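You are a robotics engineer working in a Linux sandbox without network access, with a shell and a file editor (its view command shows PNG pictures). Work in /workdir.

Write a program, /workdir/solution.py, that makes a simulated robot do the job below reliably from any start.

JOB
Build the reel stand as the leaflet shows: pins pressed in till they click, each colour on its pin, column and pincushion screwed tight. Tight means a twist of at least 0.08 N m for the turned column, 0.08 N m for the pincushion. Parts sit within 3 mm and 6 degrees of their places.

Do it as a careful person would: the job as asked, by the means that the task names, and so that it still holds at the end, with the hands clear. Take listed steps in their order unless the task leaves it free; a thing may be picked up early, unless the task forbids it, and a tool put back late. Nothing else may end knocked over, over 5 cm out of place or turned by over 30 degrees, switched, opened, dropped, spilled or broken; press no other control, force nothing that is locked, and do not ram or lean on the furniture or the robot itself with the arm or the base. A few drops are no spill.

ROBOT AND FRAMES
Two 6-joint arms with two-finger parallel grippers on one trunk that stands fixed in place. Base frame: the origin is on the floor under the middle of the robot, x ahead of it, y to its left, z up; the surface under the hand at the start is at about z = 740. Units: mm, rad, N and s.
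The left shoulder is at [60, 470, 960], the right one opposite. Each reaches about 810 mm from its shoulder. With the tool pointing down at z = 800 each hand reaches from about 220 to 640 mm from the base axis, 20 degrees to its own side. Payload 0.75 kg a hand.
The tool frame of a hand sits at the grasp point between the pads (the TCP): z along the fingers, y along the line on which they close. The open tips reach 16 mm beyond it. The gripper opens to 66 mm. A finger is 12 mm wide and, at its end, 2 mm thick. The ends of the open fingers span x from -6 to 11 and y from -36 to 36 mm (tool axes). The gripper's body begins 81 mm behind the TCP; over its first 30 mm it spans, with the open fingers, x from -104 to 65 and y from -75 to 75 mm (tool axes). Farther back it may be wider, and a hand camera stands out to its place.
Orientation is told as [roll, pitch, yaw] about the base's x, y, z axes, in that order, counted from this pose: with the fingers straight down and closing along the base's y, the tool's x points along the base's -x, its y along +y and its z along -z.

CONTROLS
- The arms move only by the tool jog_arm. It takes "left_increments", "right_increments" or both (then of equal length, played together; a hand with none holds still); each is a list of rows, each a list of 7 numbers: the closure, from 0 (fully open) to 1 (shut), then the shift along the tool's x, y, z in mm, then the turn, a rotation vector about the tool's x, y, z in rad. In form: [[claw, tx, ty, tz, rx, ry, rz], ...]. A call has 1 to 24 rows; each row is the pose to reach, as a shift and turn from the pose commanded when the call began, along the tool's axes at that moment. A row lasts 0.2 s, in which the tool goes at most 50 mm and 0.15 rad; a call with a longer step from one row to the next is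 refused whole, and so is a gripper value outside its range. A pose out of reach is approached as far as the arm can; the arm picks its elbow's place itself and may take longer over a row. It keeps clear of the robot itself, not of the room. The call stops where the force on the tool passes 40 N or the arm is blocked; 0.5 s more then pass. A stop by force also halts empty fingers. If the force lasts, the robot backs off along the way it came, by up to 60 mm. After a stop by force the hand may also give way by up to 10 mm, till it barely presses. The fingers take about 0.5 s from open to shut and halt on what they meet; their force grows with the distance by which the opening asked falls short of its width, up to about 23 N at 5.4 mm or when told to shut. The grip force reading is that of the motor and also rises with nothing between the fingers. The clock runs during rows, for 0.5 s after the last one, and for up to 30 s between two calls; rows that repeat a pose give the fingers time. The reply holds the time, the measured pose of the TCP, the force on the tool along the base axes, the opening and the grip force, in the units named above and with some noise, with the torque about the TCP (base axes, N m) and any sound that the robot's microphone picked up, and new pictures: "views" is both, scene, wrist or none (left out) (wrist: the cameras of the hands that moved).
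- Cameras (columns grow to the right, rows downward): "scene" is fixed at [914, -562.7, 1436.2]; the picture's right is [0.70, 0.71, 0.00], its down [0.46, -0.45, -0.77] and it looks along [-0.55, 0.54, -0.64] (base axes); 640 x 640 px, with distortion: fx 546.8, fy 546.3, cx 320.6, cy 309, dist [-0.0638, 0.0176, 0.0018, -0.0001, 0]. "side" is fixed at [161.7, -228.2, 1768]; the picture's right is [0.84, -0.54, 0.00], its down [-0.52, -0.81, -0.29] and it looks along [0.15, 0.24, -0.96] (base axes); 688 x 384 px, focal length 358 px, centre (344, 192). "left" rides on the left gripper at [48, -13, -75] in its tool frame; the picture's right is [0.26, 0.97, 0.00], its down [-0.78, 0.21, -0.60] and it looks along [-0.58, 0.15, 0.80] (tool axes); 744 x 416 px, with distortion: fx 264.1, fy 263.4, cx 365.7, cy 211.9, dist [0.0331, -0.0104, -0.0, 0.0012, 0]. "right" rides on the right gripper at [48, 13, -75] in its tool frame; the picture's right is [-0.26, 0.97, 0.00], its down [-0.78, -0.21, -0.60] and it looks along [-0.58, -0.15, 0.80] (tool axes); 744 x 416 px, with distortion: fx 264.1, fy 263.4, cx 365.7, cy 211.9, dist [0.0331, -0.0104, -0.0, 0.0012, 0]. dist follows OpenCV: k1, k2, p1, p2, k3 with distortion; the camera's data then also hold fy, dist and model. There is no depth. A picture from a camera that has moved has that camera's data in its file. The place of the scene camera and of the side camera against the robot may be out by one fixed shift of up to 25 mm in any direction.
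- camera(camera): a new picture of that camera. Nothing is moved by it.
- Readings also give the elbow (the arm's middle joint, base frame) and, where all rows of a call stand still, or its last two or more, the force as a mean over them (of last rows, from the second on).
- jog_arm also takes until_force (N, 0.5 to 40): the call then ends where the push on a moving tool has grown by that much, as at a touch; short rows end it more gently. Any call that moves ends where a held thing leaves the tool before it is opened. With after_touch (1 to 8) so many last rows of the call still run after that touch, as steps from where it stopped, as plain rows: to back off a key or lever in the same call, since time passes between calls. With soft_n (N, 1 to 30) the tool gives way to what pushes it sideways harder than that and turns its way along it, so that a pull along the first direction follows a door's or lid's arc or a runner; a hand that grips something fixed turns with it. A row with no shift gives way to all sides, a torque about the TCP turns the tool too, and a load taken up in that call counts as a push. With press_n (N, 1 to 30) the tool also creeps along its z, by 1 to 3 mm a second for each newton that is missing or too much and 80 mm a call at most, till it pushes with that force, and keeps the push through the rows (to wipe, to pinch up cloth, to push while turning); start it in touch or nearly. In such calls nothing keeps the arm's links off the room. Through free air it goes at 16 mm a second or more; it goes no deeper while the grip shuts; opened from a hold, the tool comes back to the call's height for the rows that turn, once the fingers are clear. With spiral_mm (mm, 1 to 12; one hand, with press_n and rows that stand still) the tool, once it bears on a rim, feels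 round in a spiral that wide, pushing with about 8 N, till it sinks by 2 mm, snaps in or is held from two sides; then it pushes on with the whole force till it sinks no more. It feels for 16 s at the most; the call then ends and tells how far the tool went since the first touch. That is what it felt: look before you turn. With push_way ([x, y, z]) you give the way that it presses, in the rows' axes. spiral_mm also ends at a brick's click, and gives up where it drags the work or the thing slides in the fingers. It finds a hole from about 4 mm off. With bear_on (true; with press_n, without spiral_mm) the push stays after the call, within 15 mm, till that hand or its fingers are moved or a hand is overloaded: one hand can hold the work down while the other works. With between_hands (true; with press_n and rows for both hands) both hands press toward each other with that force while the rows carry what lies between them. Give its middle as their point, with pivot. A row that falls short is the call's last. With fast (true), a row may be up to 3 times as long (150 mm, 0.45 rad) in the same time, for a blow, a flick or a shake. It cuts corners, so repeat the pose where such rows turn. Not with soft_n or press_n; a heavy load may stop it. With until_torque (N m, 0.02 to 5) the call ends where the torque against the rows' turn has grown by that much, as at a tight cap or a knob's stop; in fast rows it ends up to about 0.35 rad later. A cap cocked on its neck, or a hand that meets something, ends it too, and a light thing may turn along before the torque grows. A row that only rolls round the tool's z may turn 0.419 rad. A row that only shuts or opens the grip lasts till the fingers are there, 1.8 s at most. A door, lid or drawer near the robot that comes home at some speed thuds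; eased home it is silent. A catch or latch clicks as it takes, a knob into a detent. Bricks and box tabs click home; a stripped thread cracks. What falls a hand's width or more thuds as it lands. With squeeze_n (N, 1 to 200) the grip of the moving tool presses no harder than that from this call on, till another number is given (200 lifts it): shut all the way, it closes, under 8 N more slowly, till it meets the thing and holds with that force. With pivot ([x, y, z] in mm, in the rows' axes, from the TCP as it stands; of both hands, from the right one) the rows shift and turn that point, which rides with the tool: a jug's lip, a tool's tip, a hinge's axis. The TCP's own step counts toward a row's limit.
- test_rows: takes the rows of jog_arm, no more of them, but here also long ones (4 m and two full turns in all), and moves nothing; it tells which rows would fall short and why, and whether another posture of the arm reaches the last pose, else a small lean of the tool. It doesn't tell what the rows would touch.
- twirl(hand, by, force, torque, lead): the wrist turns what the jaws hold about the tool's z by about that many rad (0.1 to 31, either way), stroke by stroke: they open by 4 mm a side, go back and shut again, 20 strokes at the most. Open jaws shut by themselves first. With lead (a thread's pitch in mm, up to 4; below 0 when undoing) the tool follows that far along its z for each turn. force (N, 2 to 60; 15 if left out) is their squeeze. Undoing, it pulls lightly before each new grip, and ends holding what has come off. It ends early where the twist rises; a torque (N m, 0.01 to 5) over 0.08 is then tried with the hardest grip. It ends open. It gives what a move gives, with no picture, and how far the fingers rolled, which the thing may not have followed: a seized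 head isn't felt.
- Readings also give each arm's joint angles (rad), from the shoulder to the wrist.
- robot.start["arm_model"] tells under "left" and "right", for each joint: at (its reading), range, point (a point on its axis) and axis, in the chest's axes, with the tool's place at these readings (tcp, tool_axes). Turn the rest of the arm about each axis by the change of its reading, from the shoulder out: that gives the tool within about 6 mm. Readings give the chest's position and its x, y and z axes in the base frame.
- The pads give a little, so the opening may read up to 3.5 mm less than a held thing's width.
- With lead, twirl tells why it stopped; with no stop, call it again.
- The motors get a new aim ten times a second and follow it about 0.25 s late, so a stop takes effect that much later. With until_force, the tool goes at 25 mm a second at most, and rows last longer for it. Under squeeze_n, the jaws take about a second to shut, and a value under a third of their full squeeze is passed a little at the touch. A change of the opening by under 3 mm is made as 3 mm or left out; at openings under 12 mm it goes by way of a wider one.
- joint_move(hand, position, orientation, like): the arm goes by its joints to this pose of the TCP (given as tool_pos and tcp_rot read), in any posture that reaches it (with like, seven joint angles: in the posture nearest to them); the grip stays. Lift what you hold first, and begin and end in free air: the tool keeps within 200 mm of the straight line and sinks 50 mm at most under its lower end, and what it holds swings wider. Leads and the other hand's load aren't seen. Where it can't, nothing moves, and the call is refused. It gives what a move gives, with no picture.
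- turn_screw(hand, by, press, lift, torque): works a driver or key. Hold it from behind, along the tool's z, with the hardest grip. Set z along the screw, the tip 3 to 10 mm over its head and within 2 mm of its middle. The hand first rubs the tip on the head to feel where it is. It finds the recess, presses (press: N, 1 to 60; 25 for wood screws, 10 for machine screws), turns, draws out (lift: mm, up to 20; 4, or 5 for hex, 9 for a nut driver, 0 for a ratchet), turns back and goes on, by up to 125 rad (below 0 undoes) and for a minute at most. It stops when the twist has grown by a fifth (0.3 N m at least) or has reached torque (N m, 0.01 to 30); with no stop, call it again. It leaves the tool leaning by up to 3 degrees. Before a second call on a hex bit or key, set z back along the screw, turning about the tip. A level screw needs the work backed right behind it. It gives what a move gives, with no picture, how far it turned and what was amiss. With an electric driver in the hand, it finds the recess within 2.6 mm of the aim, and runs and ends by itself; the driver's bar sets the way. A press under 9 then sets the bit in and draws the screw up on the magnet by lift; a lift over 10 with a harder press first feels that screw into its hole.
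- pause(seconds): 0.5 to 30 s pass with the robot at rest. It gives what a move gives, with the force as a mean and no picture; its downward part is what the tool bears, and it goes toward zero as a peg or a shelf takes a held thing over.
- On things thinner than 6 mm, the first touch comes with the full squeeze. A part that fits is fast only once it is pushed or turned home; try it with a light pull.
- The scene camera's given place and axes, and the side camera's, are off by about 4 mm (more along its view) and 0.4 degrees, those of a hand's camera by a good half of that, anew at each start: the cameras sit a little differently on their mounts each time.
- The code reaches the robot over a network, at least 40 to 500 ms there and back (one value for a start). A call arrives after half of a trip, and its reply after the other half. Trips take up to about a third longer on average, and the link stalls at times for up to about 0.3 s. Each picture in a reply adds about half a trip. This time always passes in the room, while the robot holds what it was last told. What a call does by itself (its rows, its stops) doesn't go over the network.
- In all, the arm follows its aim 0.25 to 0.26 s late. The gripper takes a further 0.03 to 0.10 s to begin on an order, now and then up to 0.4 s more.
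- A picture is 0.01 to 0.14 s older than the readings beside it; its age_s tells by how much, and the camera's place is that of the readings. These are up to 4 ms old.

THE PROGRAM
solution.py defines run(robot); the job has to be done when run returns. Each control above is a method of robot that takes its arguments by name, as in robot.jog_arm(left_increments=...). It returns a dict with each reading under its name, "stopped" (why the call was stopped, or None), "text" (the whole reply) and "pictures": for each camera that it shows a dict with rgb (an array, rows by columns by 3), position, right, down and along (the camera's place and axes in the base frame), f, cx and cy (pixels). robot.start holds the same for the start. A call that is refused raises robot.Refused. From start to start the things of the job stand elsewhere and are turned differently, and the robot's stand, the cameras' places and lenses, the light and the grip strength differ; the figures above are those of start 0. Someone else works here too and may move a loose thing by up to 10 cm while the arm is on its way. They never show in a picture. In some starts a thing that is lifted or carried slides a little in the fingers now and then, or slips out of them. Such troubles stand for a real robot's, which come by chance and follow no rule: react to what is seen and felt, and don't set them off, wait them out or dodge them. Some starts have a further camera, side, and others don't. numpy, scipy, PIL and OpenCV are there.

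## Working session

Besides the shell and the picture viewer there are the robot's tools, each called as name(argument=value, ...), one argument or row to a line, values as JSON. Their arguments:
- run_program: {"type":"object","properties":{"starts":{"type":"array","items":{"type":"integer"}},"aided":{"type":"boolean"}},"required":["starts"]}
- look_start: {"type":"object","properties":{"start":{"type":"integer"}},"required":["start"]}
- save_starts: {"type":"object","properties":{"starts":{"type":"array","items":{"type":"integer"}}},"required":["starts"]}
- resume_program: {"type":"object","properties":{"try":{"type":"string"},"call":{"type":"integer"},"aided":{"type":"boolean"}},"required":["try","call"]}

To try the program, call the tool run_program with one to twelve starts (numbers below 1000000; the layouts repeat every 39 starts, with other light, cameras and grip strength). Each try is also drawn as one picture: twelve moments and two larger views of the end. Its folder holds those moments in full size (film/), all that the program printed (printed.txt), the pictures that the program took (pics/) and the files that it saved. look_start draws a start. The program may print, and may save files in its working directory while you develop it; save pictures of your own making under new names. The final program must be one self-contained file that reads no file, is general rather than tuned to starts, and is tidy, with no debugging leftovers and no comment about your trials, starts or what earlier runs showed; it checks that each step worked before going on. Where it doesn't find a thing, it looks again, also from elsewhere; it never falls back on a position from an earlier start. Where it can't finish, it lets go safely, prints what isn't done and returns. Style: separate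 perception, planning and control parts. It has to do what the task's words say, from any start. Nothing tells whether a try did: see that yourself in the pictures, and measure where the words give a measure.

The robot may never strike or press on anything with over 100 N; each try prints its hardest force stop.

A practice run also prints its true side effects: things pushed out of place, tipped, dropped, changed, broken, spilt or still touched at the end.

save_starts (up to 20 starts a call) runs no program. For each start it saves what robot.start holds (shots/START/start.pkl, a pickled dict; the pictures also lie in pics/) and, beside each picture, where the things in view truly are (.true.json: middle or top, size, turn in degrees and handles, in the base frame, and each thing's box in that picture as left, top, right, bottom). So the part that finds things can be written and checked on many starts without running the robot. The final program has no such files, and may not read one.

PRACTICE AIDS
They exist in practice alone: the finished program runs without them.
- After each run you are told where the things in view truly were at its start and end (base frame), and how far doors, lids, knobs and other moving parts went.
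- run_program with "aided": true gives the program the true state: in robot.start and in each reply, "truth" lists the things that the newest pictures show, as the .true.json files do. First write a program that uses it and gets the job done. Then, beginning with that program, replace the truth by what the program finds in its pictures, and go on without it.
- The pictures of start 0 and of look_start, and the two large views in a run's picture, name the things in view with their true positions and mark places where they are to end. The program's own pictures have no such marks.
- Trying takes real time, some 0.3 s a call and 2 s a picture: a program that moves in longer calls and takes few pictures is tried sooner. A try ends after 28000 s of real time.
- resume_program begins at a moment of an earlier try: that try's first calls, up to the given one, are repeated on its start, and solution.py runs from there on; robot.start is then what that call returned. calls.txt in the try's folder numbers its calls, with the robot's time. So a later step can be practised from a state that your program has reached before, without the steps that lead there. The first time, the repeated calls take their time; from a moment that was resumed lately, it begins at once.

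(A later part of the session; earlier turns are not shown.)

run_program(
  starts=[394,395,396,397,398,399,400,401,402,403,404,405],
)

```text
start 394: the program ran to its end; ended at 1998 s after 648 calls; force stops 0; side effects: none; picture: runs/049_start394/film.png
truly, at the start (base frame, mm): large reel middle [404.0, 144.0, 767.0], turned -42.0 degrees; large reel middle [323.0, 125.0, 764.0], turned 46.0 degrees; large reel middle [349.0, -140.0, 767.0], turned 164.0 degrees; large reel middle [380.0, 205.0, 767.0], turned -59.0 degrees; small reel middle [483.0, -307.0, 760.0], turned 1.0 degrees; small reel middle [348.0, -317.0, 760.0], turned 159.0 degrees; small reel middle [458.0, -250.0, 760.0], turned 167.0 degrees; upper tier middle [371.0, -432.0, 765.0], turned 88.0 degrees; silver thimble middle [513.0, -241.0, 757.0], turned 142.0 degrees; reel pin middle [593.0, 225.0, 774.0], turned -90.0 degrees; reel pin middle [593.0, 170.0, 774.0], turned -90.0 degrees; reel pin middle [593.0, 115.0, 774.0], turned -90.0 degrees; reel pin middle [593.0, 60.0, 774.0], turned -90.0 degrees; turned column middle [598.0, -230.0, 807.0], turned -90.0 degrees; pincushion middle [409.0, -54.0, 766.0], turned -146.0 degrees; stand parts board middle [498.0, -90.0, 749.0], turned -90.0 degrees
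truly, at the end (base frame, mm): large reel middle [498.0, -46.0, 793.0], turned 67.0 degrees; large reel middle [498.0, -136.0, 793.0], turned 11.0 degrees; large reel middle [587.0, -135.0, 793.0], turned -152.0 degrees; large reel middle [587.0, -46.0, 793.0], turned -51.0 degrees; small reel middle [516.0, -65.0, 858.0], turned 45.0 degrees; small reel middle [517.0, -116.0, 858.0], turned -98.0 degrees; small reel middle [568.0, -117.0, 858.0], turned -85.0 degrees; upper tier middle [543.0, -90.0, 857.0], turned -89.0 degrees; silver thimble middle [568.0, -65.0, 855.0], turned 113.0 degrees; reel pin middle [498.0, -135.0, 790.0], turned -115.0 degrees; reel pin middle [588.0, -45.0, 791.0], turned -135.0 degrees; reel pin middle [498.0, -45.0, 790.0], turned -110.0 degrees; turned column middle [543.0, -90.0, 824.0], turned -30.0 degrees; pincushion middle [543.0, -90.0, 896.0], turned 176.0 degrees
The reel stand is built.

start 395: the program ran to its end; ended at 1760 s after 614 calls; force stops 0; side effects: none; picture: runs/049_start395/film.png
truly, at the start (base frame, mm): large reel middle [393.0, 298.0, 765.0], turned -146.0 degrees; large reel middle [502.0, 118.0, 767.0], turned -12.0 degrees; large reel middle [504.0, 184.0, 767.0], turned -91.0 degrees; large reel middle [291.0, 140.0, 767.0], turned -154.0 degrees; small reel middle [274.0, -342.0, 756.0], turned -111.0 degrees; small reel middle [595.0, -348.0, 760.0], turned 176.0 degrees; small reel middle [310.0, -278.0, 760.0], turned 178.0 degrees; upper tier middle [434.0, -343.0, 765.0], turned 6.0 degrees; silver thimble middle [264.0, -178.0, 749.0], turned 84.0 degrees; reel pin middle [543.0, 225.0, 774.0], turned -90.0 degrees; reel pin middle [543.0, 170.0, 774.0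], turned -90.0 degrees; reel pin middle [543.0, 115.0, 774.0], turned -90.0 degrees; reel pin middle [543.0, 60.0, 774.0], turned -90.0 degrees; turned column middle [548.0, -230.0, 807.0], turned -90.0 degrees; pincushion middle [456.0, 40.0, 766.0], turned 165.0 degrees; stand parts board middle [448.0, -90.0, 749.0], turned -90.0 degrees
truly, at the end (base frame, mm): large reel middle [449.0, -45.0, 793.0], turned 79.0 degrees; large reel middle [448.0, -136.0, 793.0], turned -126.0 degrees; large reel middle [538.0, -135.0, 793.0], turned -160.0 degrees; large reel middle [538.0, -45.0, 793.0], turned 160.0 degrees; small reel middle [467.0, -65.0, 858.0], turned 173.0 degrees; small reel middle [468.0, -117.0, 858.0], turned -90.0 degrees; small reel middle [519.0, -117.0, 858.0], turned -108.0 degrees; upper tier middle [494.0, -91.0, 857.0], turned -89.0 degrees; silver thimble middle [519.0, -65.0, 855.0], turned -132.0 degrees; reel pin middle [538.0, -46.0, 791.0], turned -176.0 degrees; reel pin middle [448.0, -135.0, 791.0], turned -94.0 degrees; reel pin middle [448.0, -45.0, 791.0], turned -129.0 degrees; reel pin middle [538.0, -136.0, 791.0], turned -136.0 degrees; turned column middle [493.0, -90.0, 824.0], turned 60.0 degrees; pincushion middle [493.0, -90.0, 896.0], turned 129.0 degrees; teal stitched napkin middle [636.0, 502.0, 741.0], its own corners [[768.0, 380.0, 741.0], [759.0, 624.0, 742.0], [513.0, 618.0, 741.0], [521.0, 374.0, 743.0]], 100% lying open
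The reel stand is built.

start 396: the program ran to its end; ended at 1654 s after 599 calls; force stops 0; side effects: none; picture: runs/049_start396/film.png
truly, at the start (base frame, mm): large reel middle [306.0, 134.0, 767.0], turned 46.0 degrees; large reel middle [394.0, 289.0, 767.0], turned -97.0 degrees; large reel middle [275.0, 275.0, 764.0], turned 19.0 degrees; large reel middle [484.0, 300.0, 765.0], turned 153.0 degrees; small reel middle [296.0, -453.0, 760.0], turned -54.0 degrees; small reel middle [423.0, -311.0, 760.0], turned -67.0 degrees; small reel middle [314.0, -123.0, 760.0], turned 87.0 degrees; upper tier middle [582.0, -414.0, 765.0], turned -85.0 degrees; silver thimble middle [498.0, 104.0, 757.0], turned 28.0 degrees; reel pin middle [543.0, 225.0, 774.0], turned -90.0 degrees; reel pin middle [543.0, 170.0, 774.0], turned -90.0 degrees; reel pin middle [543.0, 115.0, 774.0], turned -90.0 degrees; reel pin middle [543.0, 60.0, 774.0], turned -90.0 degrees; turned column middle [548.0, -230.0, 807.0], turned -90.0 degrees; pincushion middle [376.0, -101.0, 766.0], turned 82.0 degrees; stand parts board middle [448.0, -90.0, 749.0], turned -90.0 degrees
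truly, at the end (base frame, mm): large reel middle [447.0, -46.0, 793.0], turned 36.0 degrees; large reel middle [447.0, -136.0, 793.0], turned 142.0 degrees; large reel middle [536.0, -137.0, 793.0], turned 111.0 degrees; large reel middle [537.0, -46.0, 793.0], turned -143.0 degrees; small reel middle [468.0, -65.0, 858.0], turned -160.0 degrees; small reel middle [466.0, -117.0, 858.0], turned -101.0 degrees; small reel middle [517.0, -118.0, 858.0], turned -26.0 degrees; upper tier middle [492.0, -92.0, 857.0], turned -92.0 degrees; silver thimble middle [519.0, -67.0, 855.0], turned 75.0 degrees; reel pin middle [447.0, -46.0, 790.0], turned -164.0 degrees; reel pin middle [447.0, -136.0, 791.0], turned 179.0 degrees; reel pin middle [537.0, -136.0, 791.0], turned -138.0 degrees; reel pin middle [537.0, -46.0, 791.0], turned -144.0 degrees; turned column middle [492.0, -91.0, 824.0], turned 45.0 degrees; pincushion middle [492.0, -91.0, 896.0], turned 63.0 degrees; teal stitched napkin middle [636.0, 502.0, 741.0], its own corners [[768.0, 380.0, 741.0], [759.0, 624.0, 742.0], [513.0, 618.0, 741.0], [521.0, 374.0, 743.0]], 100% lying open
green reel: the left arm was stopped: stopped in row 7 (left hand): the held thing left the tool; the commanded pose is now the measured one
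The reel stand is built.

start 397: the program ran to its end; ended at 1513 s after 536 calls; force stops 0; side effects: none; picture: runs/049_start397/film.png
truly, at the start (base frame, mm): large reel middle [307.0, 165.0, 767.0], turned 58.0 degrees; large reel middle [506.0, 298.0, 765.0], turned 45.0 degrees; large reel middle [294.0, -31.0, 767.0], turned 6.0 degrees; large reel middle [308.0, 253.0, 767.0], turned -102.0 degrees; small reel middle [402.0, -330.0, 760.0], turned 77.0 degrees; small reel middle [599.0, -392.0, 760.0], turned 47.0 degrees; small reel middle [269.0, -187.0, 751.0], turned -98.0 degrees; upper tier middle [403.0, -480.0, 764.0], turned 28.0 degrees; silver thimble middle [377.0, 124.0, 757.0], turned 128.0 degrees; reel pin middle [543.0, 225.0, 774.0], turned -90.0 degrees; reel pin middle [543.0, 170.0, 774.0], turned -90.0 degrees; reel pin middle [543.0, 115.0, 774.0], turned -90.0 degrees; reel pin middle [543.0, 60.0, 774.0], turned -90.0 degrees; turned column middle [548.0, -230.0, 807.0], turned -90.0 degrees; pincushion middle [423.0, 49.0, 766.0], turned -108.0 degrees; stand parts board middle [448.0, -90.0, 749.0], turned -90.0 degrees
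truly, at the end (base frame, mm): large reel middle [447.0, -46.0, 793.0], turned -1.0 degrees; large reel middle [447.0, -136.0, 793.0], turned -102.0 degrees; large reel middle [537.0, -137.0, 793.0], turned -23.0 degrees; large reel middle [538.0, -47.0, 793.0], turned -23.0 degrees; small reel middle [466.0, -66.0, 858.0], turned 63.0 degrees; small reel middle [466.0, -117.0, 858.0], turned 76.0 degrees; small reel middle [518.0, -118.0, 858.0], turned -23.0 degrees; upper tier middle [492.0, -92.0, 857.0], turned -90.0 degrees; silver thimble middle [517.0, -66.0, 855.0], turned 99.0 degrees; reel pin middle [447.0, -46.0, 791.0], turned -167.0 degrees; reel pin middle [447.0, -136.0, 791.0], turned 165.0 degrees; reel pin middle [537.0, -136.0, 790.0], turned -139.0 degrees; reel pin middle [537.0, -47.0, 790.0], turned -135.0 degrees; turned column middle [492.0, -92.0, 824.0], turned 30.0 degrees; pincushion middle [492.0, -92.0, 896.0], turned -174.0 degrees; teal stitched napkin middle [636.0, 502.0, 741.0], its own corners [[768.0, 381.0, 741.0], [759.0, 625.0, 742.0], [512.0, 618.0, 741.0], [521.0, 375.0, 743.0]], 100% lying open
upper tier: the upper tier is not where it was
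The reel stand is built.

start 398: the program ran to its end; ended at 1478 s after 533 calls; force stops 0; side effects: none; picture: runs/049_start398/film.png
truly, at the start (base frame, mm): large reel middle [387.0, 357.0, 767.0], turned -14.0 degrees; large reel middle [294.0, 277.0, 767.0], turned 149.0 degrees; large reel middle [291.0, 4.0, 767.0], turned -113.0 degrees; large reel middle [494.0, 350.0, 767.0], turned 146.0 degrees; small reel middle [297.0, -263.0, 760.0], turned 143.0 degrees; small reel middle [333.0, -210.0, 760.0], turned 119.0 degrees; small reel middle [268.0, -192.0, 751.0], turned -74.0 degrees; upper tier middle [582.0, -314.0, 765.0], turned 117.0 degrees; silver thimble middle [499.0, -171.0, 757.0], turned 20.0 degrees; reel pin middle [543.0, 325.0, 774.0], turned -90.0 degrees; reel pin middle [543.0, 270.0, 774.0], turned -90.0 degrees; reel pin middle [543.0, 215.0, 774.0], turned -90.0 degrees; reel pin middle [543.0, 160.0, 774.0], turned -90.0 degrees; turned column middle [548.0, -130.0, 807.0], turned -90.0 degrees; pincushion middle [372.0, 161.0, 766.0], turned -84.0 degrees; stand parts board middle [448.0, 10.0, 749.0], turned -90.0 degrees
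truly, at the end (base frame, mm): large reel middle [449.0, 56.0, 793.0], turned -158.0 degrees; large reel middle [448.0, -35.0, 793.0], turned -115.0 degrees; large reel middle [538.0, -36.0, 793.0], turned 171.0 degrees; large reel middle [539.0, 55.0, 793.0], turned 56.0 degrees; small reel middle [467.0, 36.0, 858.0], turned 23.0 degrees; small reel middle [467.0, -16.0, 858.0], turned 24.0 degrees; small reel middle [519.0, -16.0, 858.0], turned -50.0 degrees; upper tier middle [493.0, 10.0, 857.0], turned -90.0 degrees; silver thimble middle [519.0, 35.0, 855.0], turned -40.0 degrees; reel pin middle [449.0, 55.0, 791.0], turned -120.0 degrees; reel pin middle [539.0, 54.0, 791.0], turned -107.0 degrees; reel pin middle [538.0, -36.0, 791.0], turned -60.0 degrees; turned column middle [494.0, 10.0, 824.0], turned -1.0 degrees; pincushion middle [494.0, 10.0, 896.0], turned -75.0 degrees; teal stitched napkin middle [636.0, 602.0, 741.0], its own corners [[768.0, 480.0, 741.0], [759.0, 724.0, 742.0], [513.0, 718.0, 741.0], [521.0, 474.0, 743.0]], 100% lying open
The reel stand is built.

start 399: the program ran to its end; ended at 1848 s after 644 calls; force stops 0; side effects: none; picture: runs/049_start399/film.png
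truly, at the start (base frame, mm): large reel middle [296.0, 118.0, 767.0], turned -29.0 degrees; large reel middle [450.0, 308.0, 764.0], turned 42.0 degrees; large reel middle [484.0, 77.0, 767.0], turned 58.0 degrees; large reel middle [323.0, 283.0, 767.0], turned -25.0 degrees; small reel middle [344.0, -433.0, 760.0], turned 145.0 degrees; small reel middle [398.0, -321.0, 760.0], turned 144.0 degrees; small reel middle [292.0, -141.0, 760.0], turned 47.0 degrees; upper tier middle [489.0, -400.0, 765.0], turned -167.0 degrees; silver thimble middle [433.0, -208.0, 757.0], turned 40.0 degrees; reel pin middle [543.0, 225.0, 774.0], turned -90.0 degrees; reel pin middle [543.0, 170.0, 774.0], turned -90.0 degrees; reel pin middle [543.0, 115.0, 774.0], turned -90.0 degrees; reel pin middle [543.0, 60.0, 774.0], turned -90.0 degrees; turned column middle [548.0, -230.0, 807.0], turned -90.0 degrees; pincushion middle [359.0, -44.0, 766.0], turned 179.0 degrees; stand parts board middle [448.0, -90.0, 749.0], turned -90.0 degrees
truly, at the end (base frame, mm): large reel middle [447.0, -46.0, 793.0], turned -70.0 degrees; large reel middle [447.0, -135.0, 793.0], turned -105.0 degrees; large reel middle [537.0, -135.0, 793.0], turned 72.0 degrees; large reel middle [538.0, -46.0, 793.0], turned 68.0 degrees; small reel middle [466.0, -64.0, 858.0], turned -23.0 degrees; small reel middle [466.0, -117.0, 858.0], turned 159.0 degrees; small reel middle [518.0, -117.0, 858.0], turned -88.0 degrees; upper tier middle [492.0, -91.0, 857.0], turned -90.0 degrees; silver thimble middle [517.0, -65.0, 855.0], turned 115.0 degrees; reel pin middle [447.0, -136.0, 791.0], turned -47.0 degrees; reel pin middle [537.0, -46.0, 791.0], turned -47.0 degrees; reel pin middle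 [537.0, -136.0, 791.0], turned -129.0 degrees; turned column middle [492.0, -91.0, 824.0], turned 30.0 degrees; pincushion middle [492.0, -91.0, 896.0], turned 150.0 degrees; teal stitched napkin middle [636.0, 502.0, 741.0], its own corners [[768.0, 380.0, 741.0], [759.0, 624.0, 742.0], [513.0, 618.0, 741.0], [521.0, 374.0, 743.0]], 100% lying open; stand parts board middle [448.0, -90.0, 749.0], turned -90.0 degrees
pink reel: the pink reel does not go in
The reel stand is built.

start 400: the program ran to its end; ended at 1743 s after 644 calls; force stops 0; side effects: none; picture: runs/049_start400/film.png
truly, at the start (base frame, mm): large reel middle [358.0, 308.0, 764.0], turned -101.0 degrees; large reel middle [271.0, -82.0, 764.0], turned -56.0 degrees; large reel middle [487.0, 36.0, 767.0], turned -120.0 degrees; large reel middle [319.0, 194.0, 767.0], turned -128.0 degrees; small reel middle [328.0, -436.0, 760.0], turned -6.0 degrees; small reel middle [405.0, -300.0, 760.0], turned -74.0 degrees; small reel middle [452.0, -277.0, 760.0], turned 56.0 degrees; upper tier middle [521.0, -418.0, 765.0], turned 105.0 degrees; silver thimble middle [275.0, -182.0, 751.0], turned -151.0 degrees; reel pin middle [543.0, 225.0, 774.0], turned -90.0 degrees; reel pin middle [543.0, 170.0, 774.0], turned -90.0 degrees; reel pin middle [543.0, 115.0, 774.0], turned -90.0 degrees; reel pin middle [543.0, 60.0, 774.0], turned -90.0 degrees; turned column middle [548.0, -230.0, 807.0], turned -90.0 degrees; pincushion middle [379.0, -92.0, 766.0], turned 178.0 degrees; stand parts board middle [448.0, -90.0, 749.0], turned -90.0 degrees
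truly, at the end (base frame, mm): large reel middle [448.0, -46.0, 793.0], turned 111.0 degrees; large reel middle [448.0, -135.0, 793.0], turned -12.0 degrees; large reel middle [537.0, -135.0, 793.0], turned -97.0 degrees; large reel middle [537.0, -46.0, 793.0], turned -82.0 degrees; small reel middle [466.0, -65.0, 858.0], turned 120.0 degrees; small reel middle [466.0, -116.0, 858.0], turned -24.0 degrees; small reel middle [517.0, -117.0, 858.0], turned 70.0 degrees; upper tier middle [492.0, -91.0, 857.0], turned -91.0 degrees; silver thimble middle [517.0, -65.0, 855.0], turned 96.0 degrees; reel pin middle [448.0, -45.0, 791.0], turned -150.0 degrees; reel pin middle [447.0, -135.0, 791.0], turned 166.0 degrees; reel pin middle [538.0, -46.0, 791.0], turned -177.0 degrees; reel pin middle [537.0, -136.0, 791.0], turned -151.0 degrees; turned column middle [492.0, -91.0, 824.0], turned 32.0 degrees; pincushion middle [492.0, -91.0, 896.0], turned 158.0 degrees; teal stitched napkin middle [636.0, 502.0, 741.0], its own corners [[768.0, 381.0, 741.0], [759.0, 625.0, 742.0], [512.0, 618.0, 741.0], [521.0, 375.0, 743.0]], 100% lying open
pin for the red reel: the pin did not click
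The reel stand is built.

start 401: the program ran to its end; ended at 1579 s after 579 calls; force stops 0; side effects: none; picture: runs/049_start401/film.png
truly, at the start (base frame, mm): large reel middle [425.0, 127.0, 767.0], turned -146.0 degrees; large reel middle [485.0, 107.0, 767.0], turned 6.0 degrees; large reel middle [300.0, 150.0, 767.0], turned 165.0 degrees; large reel middle [446.0, 190.0, 767.0], turned 20.0 degrees; small reel middle [405.0, -334.0, 760.0], turned -115.0 degrees; small reel middle [525.0, -303.0, 760.0], turned 113.0 degrees; small reel middle [298.0, -202.0, 760.0], turned -107.0 degrees; upper tier middle [489.0, -409.0, 765.0], turned 95.0 degrees; silver thimble middle [429.0, -275.0, 757.0], turned 17.0 degrees; reel pin middle [543.0, 225.0, 774.0], turned -90.0 degrees; reel pin middle [543.0, 170.0, 774.0], turned -90.0 degrees; reel pin middle [543.0, 115.0, 774.0], turned -90.0 degrees; reel pin middle [543.0, 60.0, 774.0], turned -90.0 degrees; turned column middle [548.0, -230.0, 807.0], turned -90.0 degrees; pincushion middle [361.0, -106.0, 766.0], turned -3.0 degrees; stand parts board middle [448.0, -90.0, 749.0], turned -90.0 degrees
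truly, at the end (base frame, mm): large reel middle [448.0, -45.0, 793.0], turned -116.0 degrees; large reel middle [448.0, -136.0, 793.0], turned 67.0 degrees; large reel middle [538.0, -136.0, 793.0], turned 121.0 degrees; large reel middle [538.0, -46.0, 793.0], turned 124.0 degrees; small reel middle [467.0, -65.0, 858.0], turned -111.0 degrees; small reel middle [468.0, -117.0, 858.0], turned 143.0 degrees; small reel middle [519.0, -116.0, 858.0], turned 116.0 degrees; upper tier middle [493.0, -90.0, 857.0], turned -89.0 degrees; silver thimble middle [519.0, -64.0, 855.0], turned 109.0 degrees; reel pin middle [447.0, -46.0, 791.0], turned -75.0 degrees; reel pin middle [447.0, -136.0, 791.0], turned -120.0 degrees; reel pin middle [537.0, -136.0, 791.0], turned -120.0 degrees; reel pin middle [538.0, -46.0, 791.0], turned -35.0 degrees; turned column middle [492.0, -91.0, 824.0], turned 30.0 degrees; pincushion middle [492.0, -91.0, 896.0], turned -20.0 degrees; teal stitched napkin middle [636.0, 502.0, 741.0], its own corners [[768.0, 380.0, 741.0], [759.0, 624.0, 742.0], [513.0, 618.0, 741.0], [521.0, 374.0, 743.0]], 100% lying open
pin for the blue reel: the pin did not click
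The reel stand is built.

start 402: the program ran to its end; ended at 1506 s after 570 calls; force stops 0; side effects: none; picture: runs/049_start402/film.png
truly, at the start (base frame, mm): large reel middle [436.0, 181.0, 767.0], turned -174.0 degrees; large reel middle [388.0, 322.0, 767.0], turned 78.0 degrees; large reel middle [286.0, 353.0, 764.0], turned 64.0 degrees; large reel middle [272.0, 247.0, 767.0], turned 90.0 degrees; small reel middle [399.0, -350.0, 760.0], turned -165.0 degrees; small reel middle [387.0, -286.0, 760.0], turned -78.0 degrees; small reel middle [282.0, 63.0, 760.0], turned 109.0 degrees; upper tier middle [544.0, -348.0, 765.0], turned -78.0 degrees; silver thimble middle [269.0, 117.0, 757.0], turned -88.0 degrees; reel pin middle [493.0, 275.0, 774.0], turned -90.0 degrees; reel pin middle [493.0, 220.0, 774.0], turned -90.0 degrees; reel pin middle [493.0, 165.0, 774.0], turned -90.0 degrees; reel pin middle [493.0, 110.0, 774.0], turned -90.0 degrees; turned column middle [498.0, -180.0, 807.0], turned -90.0 degrees; pincushion middle [335.0, 128.0, 766.0], turned -175.0 degrees; stand parts board middle [398.0, -40.0, 749.0], turned -90.0 degrees
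truly, at the end (base frame, mm): large reel middle [398.0, 4.0, 793.0], turned 172.0 degrees; large reel middle [397.0, -85.0, 793.0], turned -39.0 degrees; large reel middle [487.0, -86.0, 793.0], turned -99.0 degrees; large reel middle [487.0, 4.0, 793.0], turned -155.0 degrees; small reel middle [418.0, -14.0, 858.0], turned -156.0 degrees; small reel middle [418.0, -66.0, 858.0], turned -93.0 degrees; small reel middle [470.0, -66.0, 858.0], turned 112.0 degrees; upper tier middle [443.0, -41.0, 857.0], turned -90.0 degrees; silver thimble middle [470.0, -14.0, 855.0], turned -148.0 degrees; reel pin middle [398.0, 5.0, 791.0], turned -143.0 degrees; reel pin middle [397.0, -85.0, 791.0], turned -156.0 degrees; reel pin middle [488.0, 4.0, 791.0], turned -70.0 degrees; reel pin middle [487.0, -86.0, 791.0], turned -178.0 degrees; turned column middle [442.0, -41.0, 824.0], turned -15.0 degrees; pincushion middle [442.0, -41.0, 896.0], turned 109.0 degrees; teal stitched napkin middle [586.0, 552.0, 741.0], its own corners [[718.0, 430.0, 741.0], [709.0, 674.0, 742.0], [463.0, 668.0, 741.0], [471.0, 424.0, 743.0]], 100% lying open
The reel stand is built.

start 403: the program ran to its end; ended at 1594 s after 578 calls; force stops 0; side effects: none; picture: runs/049_start403/film.png
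truly, at the start (base frame, mm): large reel middle [325.0, -33.0, 767.0], turned 15.0 degrees; large reel middle [311.0, 75.0, 767.0], turned -110.0 degrees; large reel middle [335.0, -99.0, 767.0], turned 28.0 degrees; large reel middle [280.0, 186.0, 765.0], turned -145.0 degrees; small reel middle [585.0, -416.0, 760.0], turned -130.0 degrees; small reel middle [424.0, -512.0, 760.0], turned 155.0 degrees; small reel middle [418.0, -288.0, 760.0], turned -38.0 degrees; upper tier middle [455.0, -402.0, 765.0], turned -55.0 degrees; silver thimble middle [491.0, -251.0, 757.0], turned 55.0 degrees; reel pin middle [543.0, 175.0, 774.0], turned -90.0 degrees; reel pin middle [543.0, 120.0, 774.0], turned -90.0 degrees; reel pin middle [543.0, 65.0, 774.0], turned -90.0 degrees; reel pin middle [543.0, 10.0, 774.0], turned -90.0 degrees; turned column middle [548.0, -280.0, 807.0], turned -90.0 degrees; pincushion middle [462.0, -14.0, 766.0], turned 124.0 degrees; stand parts board middle [448.0, -140.0, 749.0], turned -90.0 degrees
truly, at the end (base frame, mm): large reel middle [448.0, -97.0, 793.0], turned 0.0 degrees; large reel middle [448.0, -186.0, 793.0], turned -124.0 degrees; large reel middle [538.0, -186.0, 793.0], turned -1.0 degrees; large reel middle [537.0, -96.0, 793.0], turned -23.0 degrees; small reel middle [466.0, -116.0, 858.0], turned -145.0 degrees; small reel middle [467.0, -167.0, 858.0], turned -161.0 degrees; small reel middle [518.0, -167.0, 858.0], turned -123.0 degrees; upper tier middle [492.0, -141.0, 857.0], turned -89.0 degrees; silver thimble middle [518.0, -115.0, 855.0], turned 10.0 degrees; reel pin middle [448.0, -96.0, 791.0], turned 170.0 degrees; reel pin middle [538.0, -96.0, 791.0], turned -150.0 degrees; turned column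 middle [493.0, -141.0, 824.0], turned 45.0 degrees; pincushion middle [493.0, -141.0, 896.0], turned 116.0 degrees; stand parts board middle [448.0, -140.0, 749.0], turned -90.0 degrees; teal stitched napkin middle [636.0, 452.0, 741.0], its own corners [[768.0, 330.0, 741.0], [759.0, 574.0, 742.0], [513.0, 568.0, 741.0], [521.0, 324.0, 743.0]], 100% lying open; stand foot middle [493.0, -141.0, 760.0], turned -90.0 degrees
The reel stand is built.

start 404: the program ran to its end; ended at 1737 s after 570 calls; force stops 0; side effects: none; picture: runs/049_start404/film.png
truly, at the start (base frame, mm): large reel middle [401.0, 205.0, 767.0], turned -54.0 degrees; large reel middle [504.0, 117.0, 767.0], turned -104.0 degrees; large reel middle [318.0, 239.0, 767.0], turned -47.0 degrees; large reel middle [312.0, 94.0, 767.0], turned -105.0 degrees; small reel middle [315.0, -425.0, 760.0], turned -72.0 degrees; small reel middle [294.0, -306.0, 760.0], turned 5.0 degrees; small reel middle [421.0, -239.0, 760.0], turned 24.0 degrees; upper tier middle [474.0, -367.0, 765.0], turned -34.0 degrees; silver thimble middle [388.0, 90.0, 757.0], turned -95.0 degrees; reel pin middle [543.0, 225.0, 774.0], turned -90.0 degrees; reel pin middle [543.0, 170.0, 774.0], turned -90.0 degrees; reel pin middle [543.0, 115.0, 774.0], turned -90.0 degrees; reel pin middle [543.0, 60.0, 774.0], turned -90.0 degrees; turned column middle [548.0, -230.0, 807.0], turned -90.0 degrees; pincushion middle [350.0, -29.0, 766.0], turned 76.0 degrees; stand parts board middle [448.0, -90.0, 749.0], turned -90.0 degrees
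truly, at the end (base frame, mm): large reel middle [448.0, -46.0, 793.0], turned -146.0 degrees; large reel middle [447.0, -136.0, 793.0], turned 142.0 degrees; large reel middle [537.0, -136.0, 793.0], turned -173.0 degrees; large reel middle [538.0, -46.0, 793.0], turned -111.0 degrees; small reel middle [466.0, -65.0, 858.0], turned 166.0 degrees; small reel middle [467.0, -117.0, 858.0], turned -117.0 degrees; small reel middle [519.0, -117.0, 858.0], turned 39.0 degrees; upper tier middle [492.0, -91.0, 857.0], turned -90.0 degrees; silver thimble middle [518.0, -64.0, 855.0], turned -131.0 degrees; reel pin middle [447.0, -136.0, 791.0], turned -45.0 degrees; reel pin middle [537.0, -46.0, 790.0], turned 164.0 degrees; reel pin middle [447.0, -46.0, 791.0], turned -149.0 degrees; reel pin middle [537.0, -136.0, 791.0], turned -166.0 degrees; turned column middle [492.0, -91.0, 824.0], turned 45.0 degrees; pincushion middle [492.0, -91.0, 896.0], turned 7.0 degrees; teal stitched napkin middle [636.0, 502.0, 741.0], its own corners [[768.0, 380.0, 741.0], [759.0, 624.0, 742.0], [513.0, 618.0, 741.0], [521.0, 374.0, 743.0]], 100% lying open
The reel stand is built.

start 405: the program ran to its end; ended at 1526 s after 516 calls; force stops 0; side effects: none; picture: runs/049_start405/film.png
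truly, at the start (base frame, mm): large reel middle [484.0, 50.0, 767.0], turned -146.0 degrees; large reel middle [272.0, -100.0, 764.0], turned -61.0 degrees; large reel middle [319.0, -31.0, 767.0], turned -149.0 degrees; large reel middle [506.0, 235.0, 767.0], turned 176.0 degrees; small reel middle [395.0, -432.0, 760.0], turned -40.0 degrees; small reel middle [411.0, -282.0, 760.0], turned 43.0 degrees; small reel middle [358.0, -190.0, 760.0], turned 26.0 degrees; upper tier middle [552.0, -422.0, 765.0], turned -116.0 degrees; silver thimble middle [441.0, -228.0, 757.0], turned 136.0 degrees; reel pin middle [543.0, 225.0, 774.0], turned -90.0 degrees; reel pin middle [543.0, 170.0, 774.0], turned -90.0 degrees; reel pin middle [543.0, 115.0, 774.0], turned -90.0 degrees; reel pin middle [543.0, 60.0, 774.0], turned -90.0 degrees; turned column middle [548.0, -230.0, 807.0], turned -90.0 degrees; pincushion middle [342.0, 57.0, 766.0], turned -124.0 degrees; stand parts board middle [448.0, -90.0, 749.0], turned -90.0 degrees
truly, at the end (base frame, mm): large reel middle [447.0, -46.0, 793.0], turned -161.0 degrees; large reel middle [448.0, -135.0, 793.0], turned -15.0 degrees; large reel middle [538.0, -135.0, 793.0], turned -158.0 degrees; large reel middle [538.0, -46.0, 793.0], turned 56.0 degrees; small reel middle [467.0, -65.0, 858.0], turned -147.0 degrees; small reel middle [467.0, -118.0, 858.0], turned 13.0 degrees; small reel middle [518.0, -117.0, 858.0], turned -81.0 degrees; upper tier middle [493.0, -91.0, 857.0], turned -91.0 degrees; silver thimble middle [519.0, -65.0, 855.0], turned 75.0 degrees; reel pin middle [448.0, -46.0, 791.0], turned -123.0 degrees; reel pin middle [447.0, -136.0, 791.0], turned 157.0 degrees; reel pin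 middle [538.0, -46.0, 790.0], turned -176.0 degrees; reel pin middle [537.0, -136.0, 791.0], turned -130.0 degrees; turned column middle [492.0, -91.0, 824.0], turned 29.0 degrees; pincushion middle [492.0, -91.0, 896.0], turned 150.0 degrees; teal stitched napkin middle [636.0, 502.0, 741.0], its own corners [[768.0, 380.0, 741.0], [759.0, 624.0, 742.0], [513.0, 618.0, 741.0], [521.0, 374.0, 743.0]], 100% lying open
The reel stand is built.
```

```bash
cd /workdir; cat /tmp/final.py; md5sum solution.py dev/solution_049.py; grep -n -i -E "left the tool|heard|thud|pop" runs/049_start396/calls.txt | head; head -3 runs/049_start396/calls.txt | cut -c1-200
```

```text
import glob, cv2, numpy as np, json
ims=[]
for s in range(382,394):
    fs=sorted(glob.glob(f'runs/045_start{s}/pics/*_*.png'), key=lambda f:int(f.split('/')[-1].split('_')[0]))
    for f in fs[-3:-1]:
        im=cv2.imread(f)[130:350,262:482]
        im=cv2.resize(np.clip(im*1.4,0,255).astype(np.uint8),None,fx=1.2,fy=1.2,interpolation=cv2.INTER_CUBIC)
        cv2.putText(im,f'{s} '+f.split('/')[-1][:-4],(4,16),0,.5,(0,255,0),1); ims.append(im)
cv2.imwrite('/tmp/final045.png',np.vstack([np.hstack(ims[i:i+6]) for i in range(0,24,6)]))
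f49109c29d3d6eca17cb6b76583e9e44  solution.py
f49109c29d3d6eca17cb6b76583e9e44  dev/solution_049.py
1 0.1 s camera
2 2.5 s joint_move
3 4.5 s joint_move
```

```bash
cd /workdir; sed -e 's/045/049/g' -e 's/382/394/g' -e 's/range(394, *394)/range(394,406)/' /tmp/final.py > /tmp/final2.py; cat /tmp/final2.py; python /tmp/final2.py; ls -la /tmp/final049.png
```

```text
import glob, cv2, numpy as np, json
ims=[]
for s in range(394,406):
    fs=sorted(glob.glob(f'runs/049_start{s}/pics/*_*.png'), key=lambda f:int(f.split('/')[-1].split('_')[0]))
    for f in fs[-3:-1]:
        im=cv2.imread(f)[130:350,262:482]
        im=cv2.resize(np.clip(im*1.4,0,255).astype(np.uint8),None,fx=1.2,fy=1.2,interpolation=cv2.INTER_CUBIC)
        cv2.putText(im,f'{s} '+f.split('/')[-1][:-4],(4,16),0,.5,(0,255,0),1); ims.append(im)
cv2.imwrite('/tmp/final049.png',np.vstack([np.hstack(ims[i:i+6]) for i in range(0,24,6)]))
-rw-r--r-- 1 agent agent 2750494 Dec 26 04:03 /tmp/final049.png
```

View /tmp/final049.png

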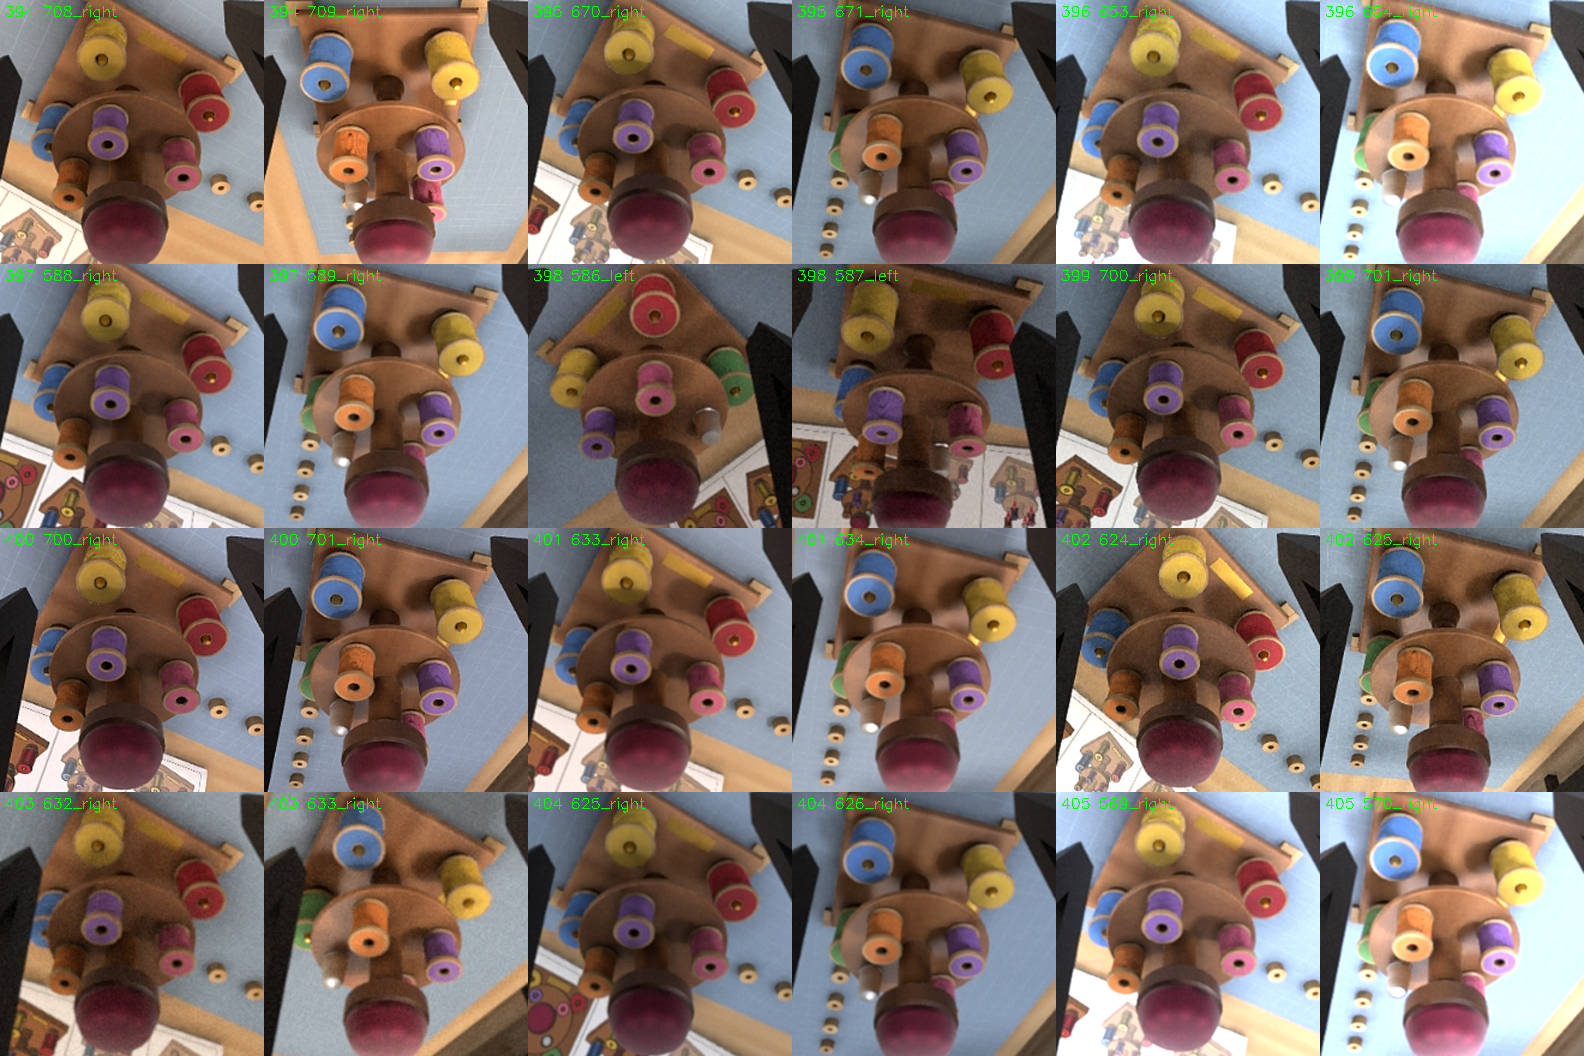

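View /workdir/runs/049_start396/film.png

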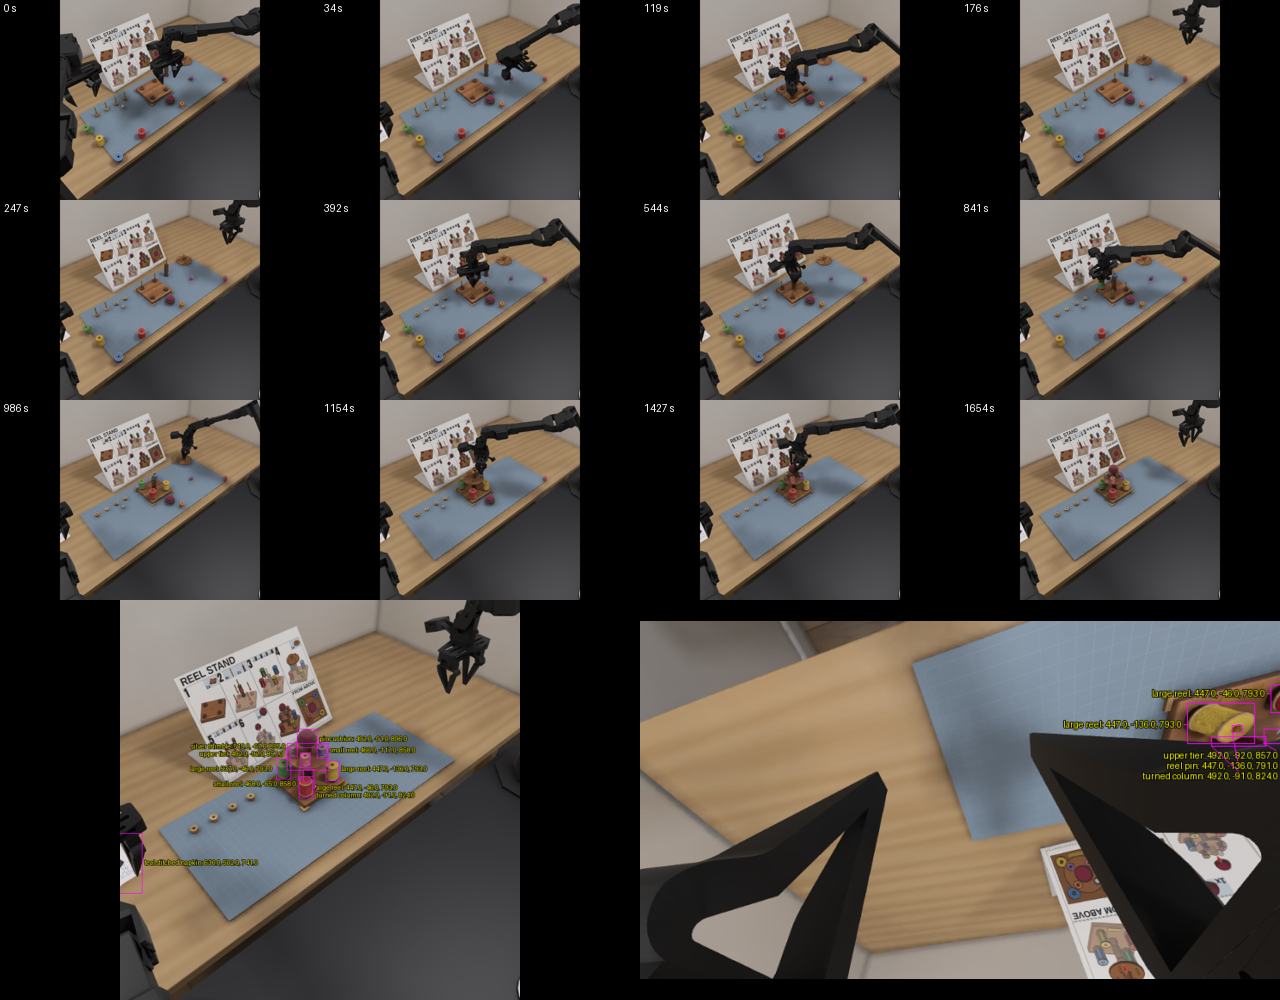

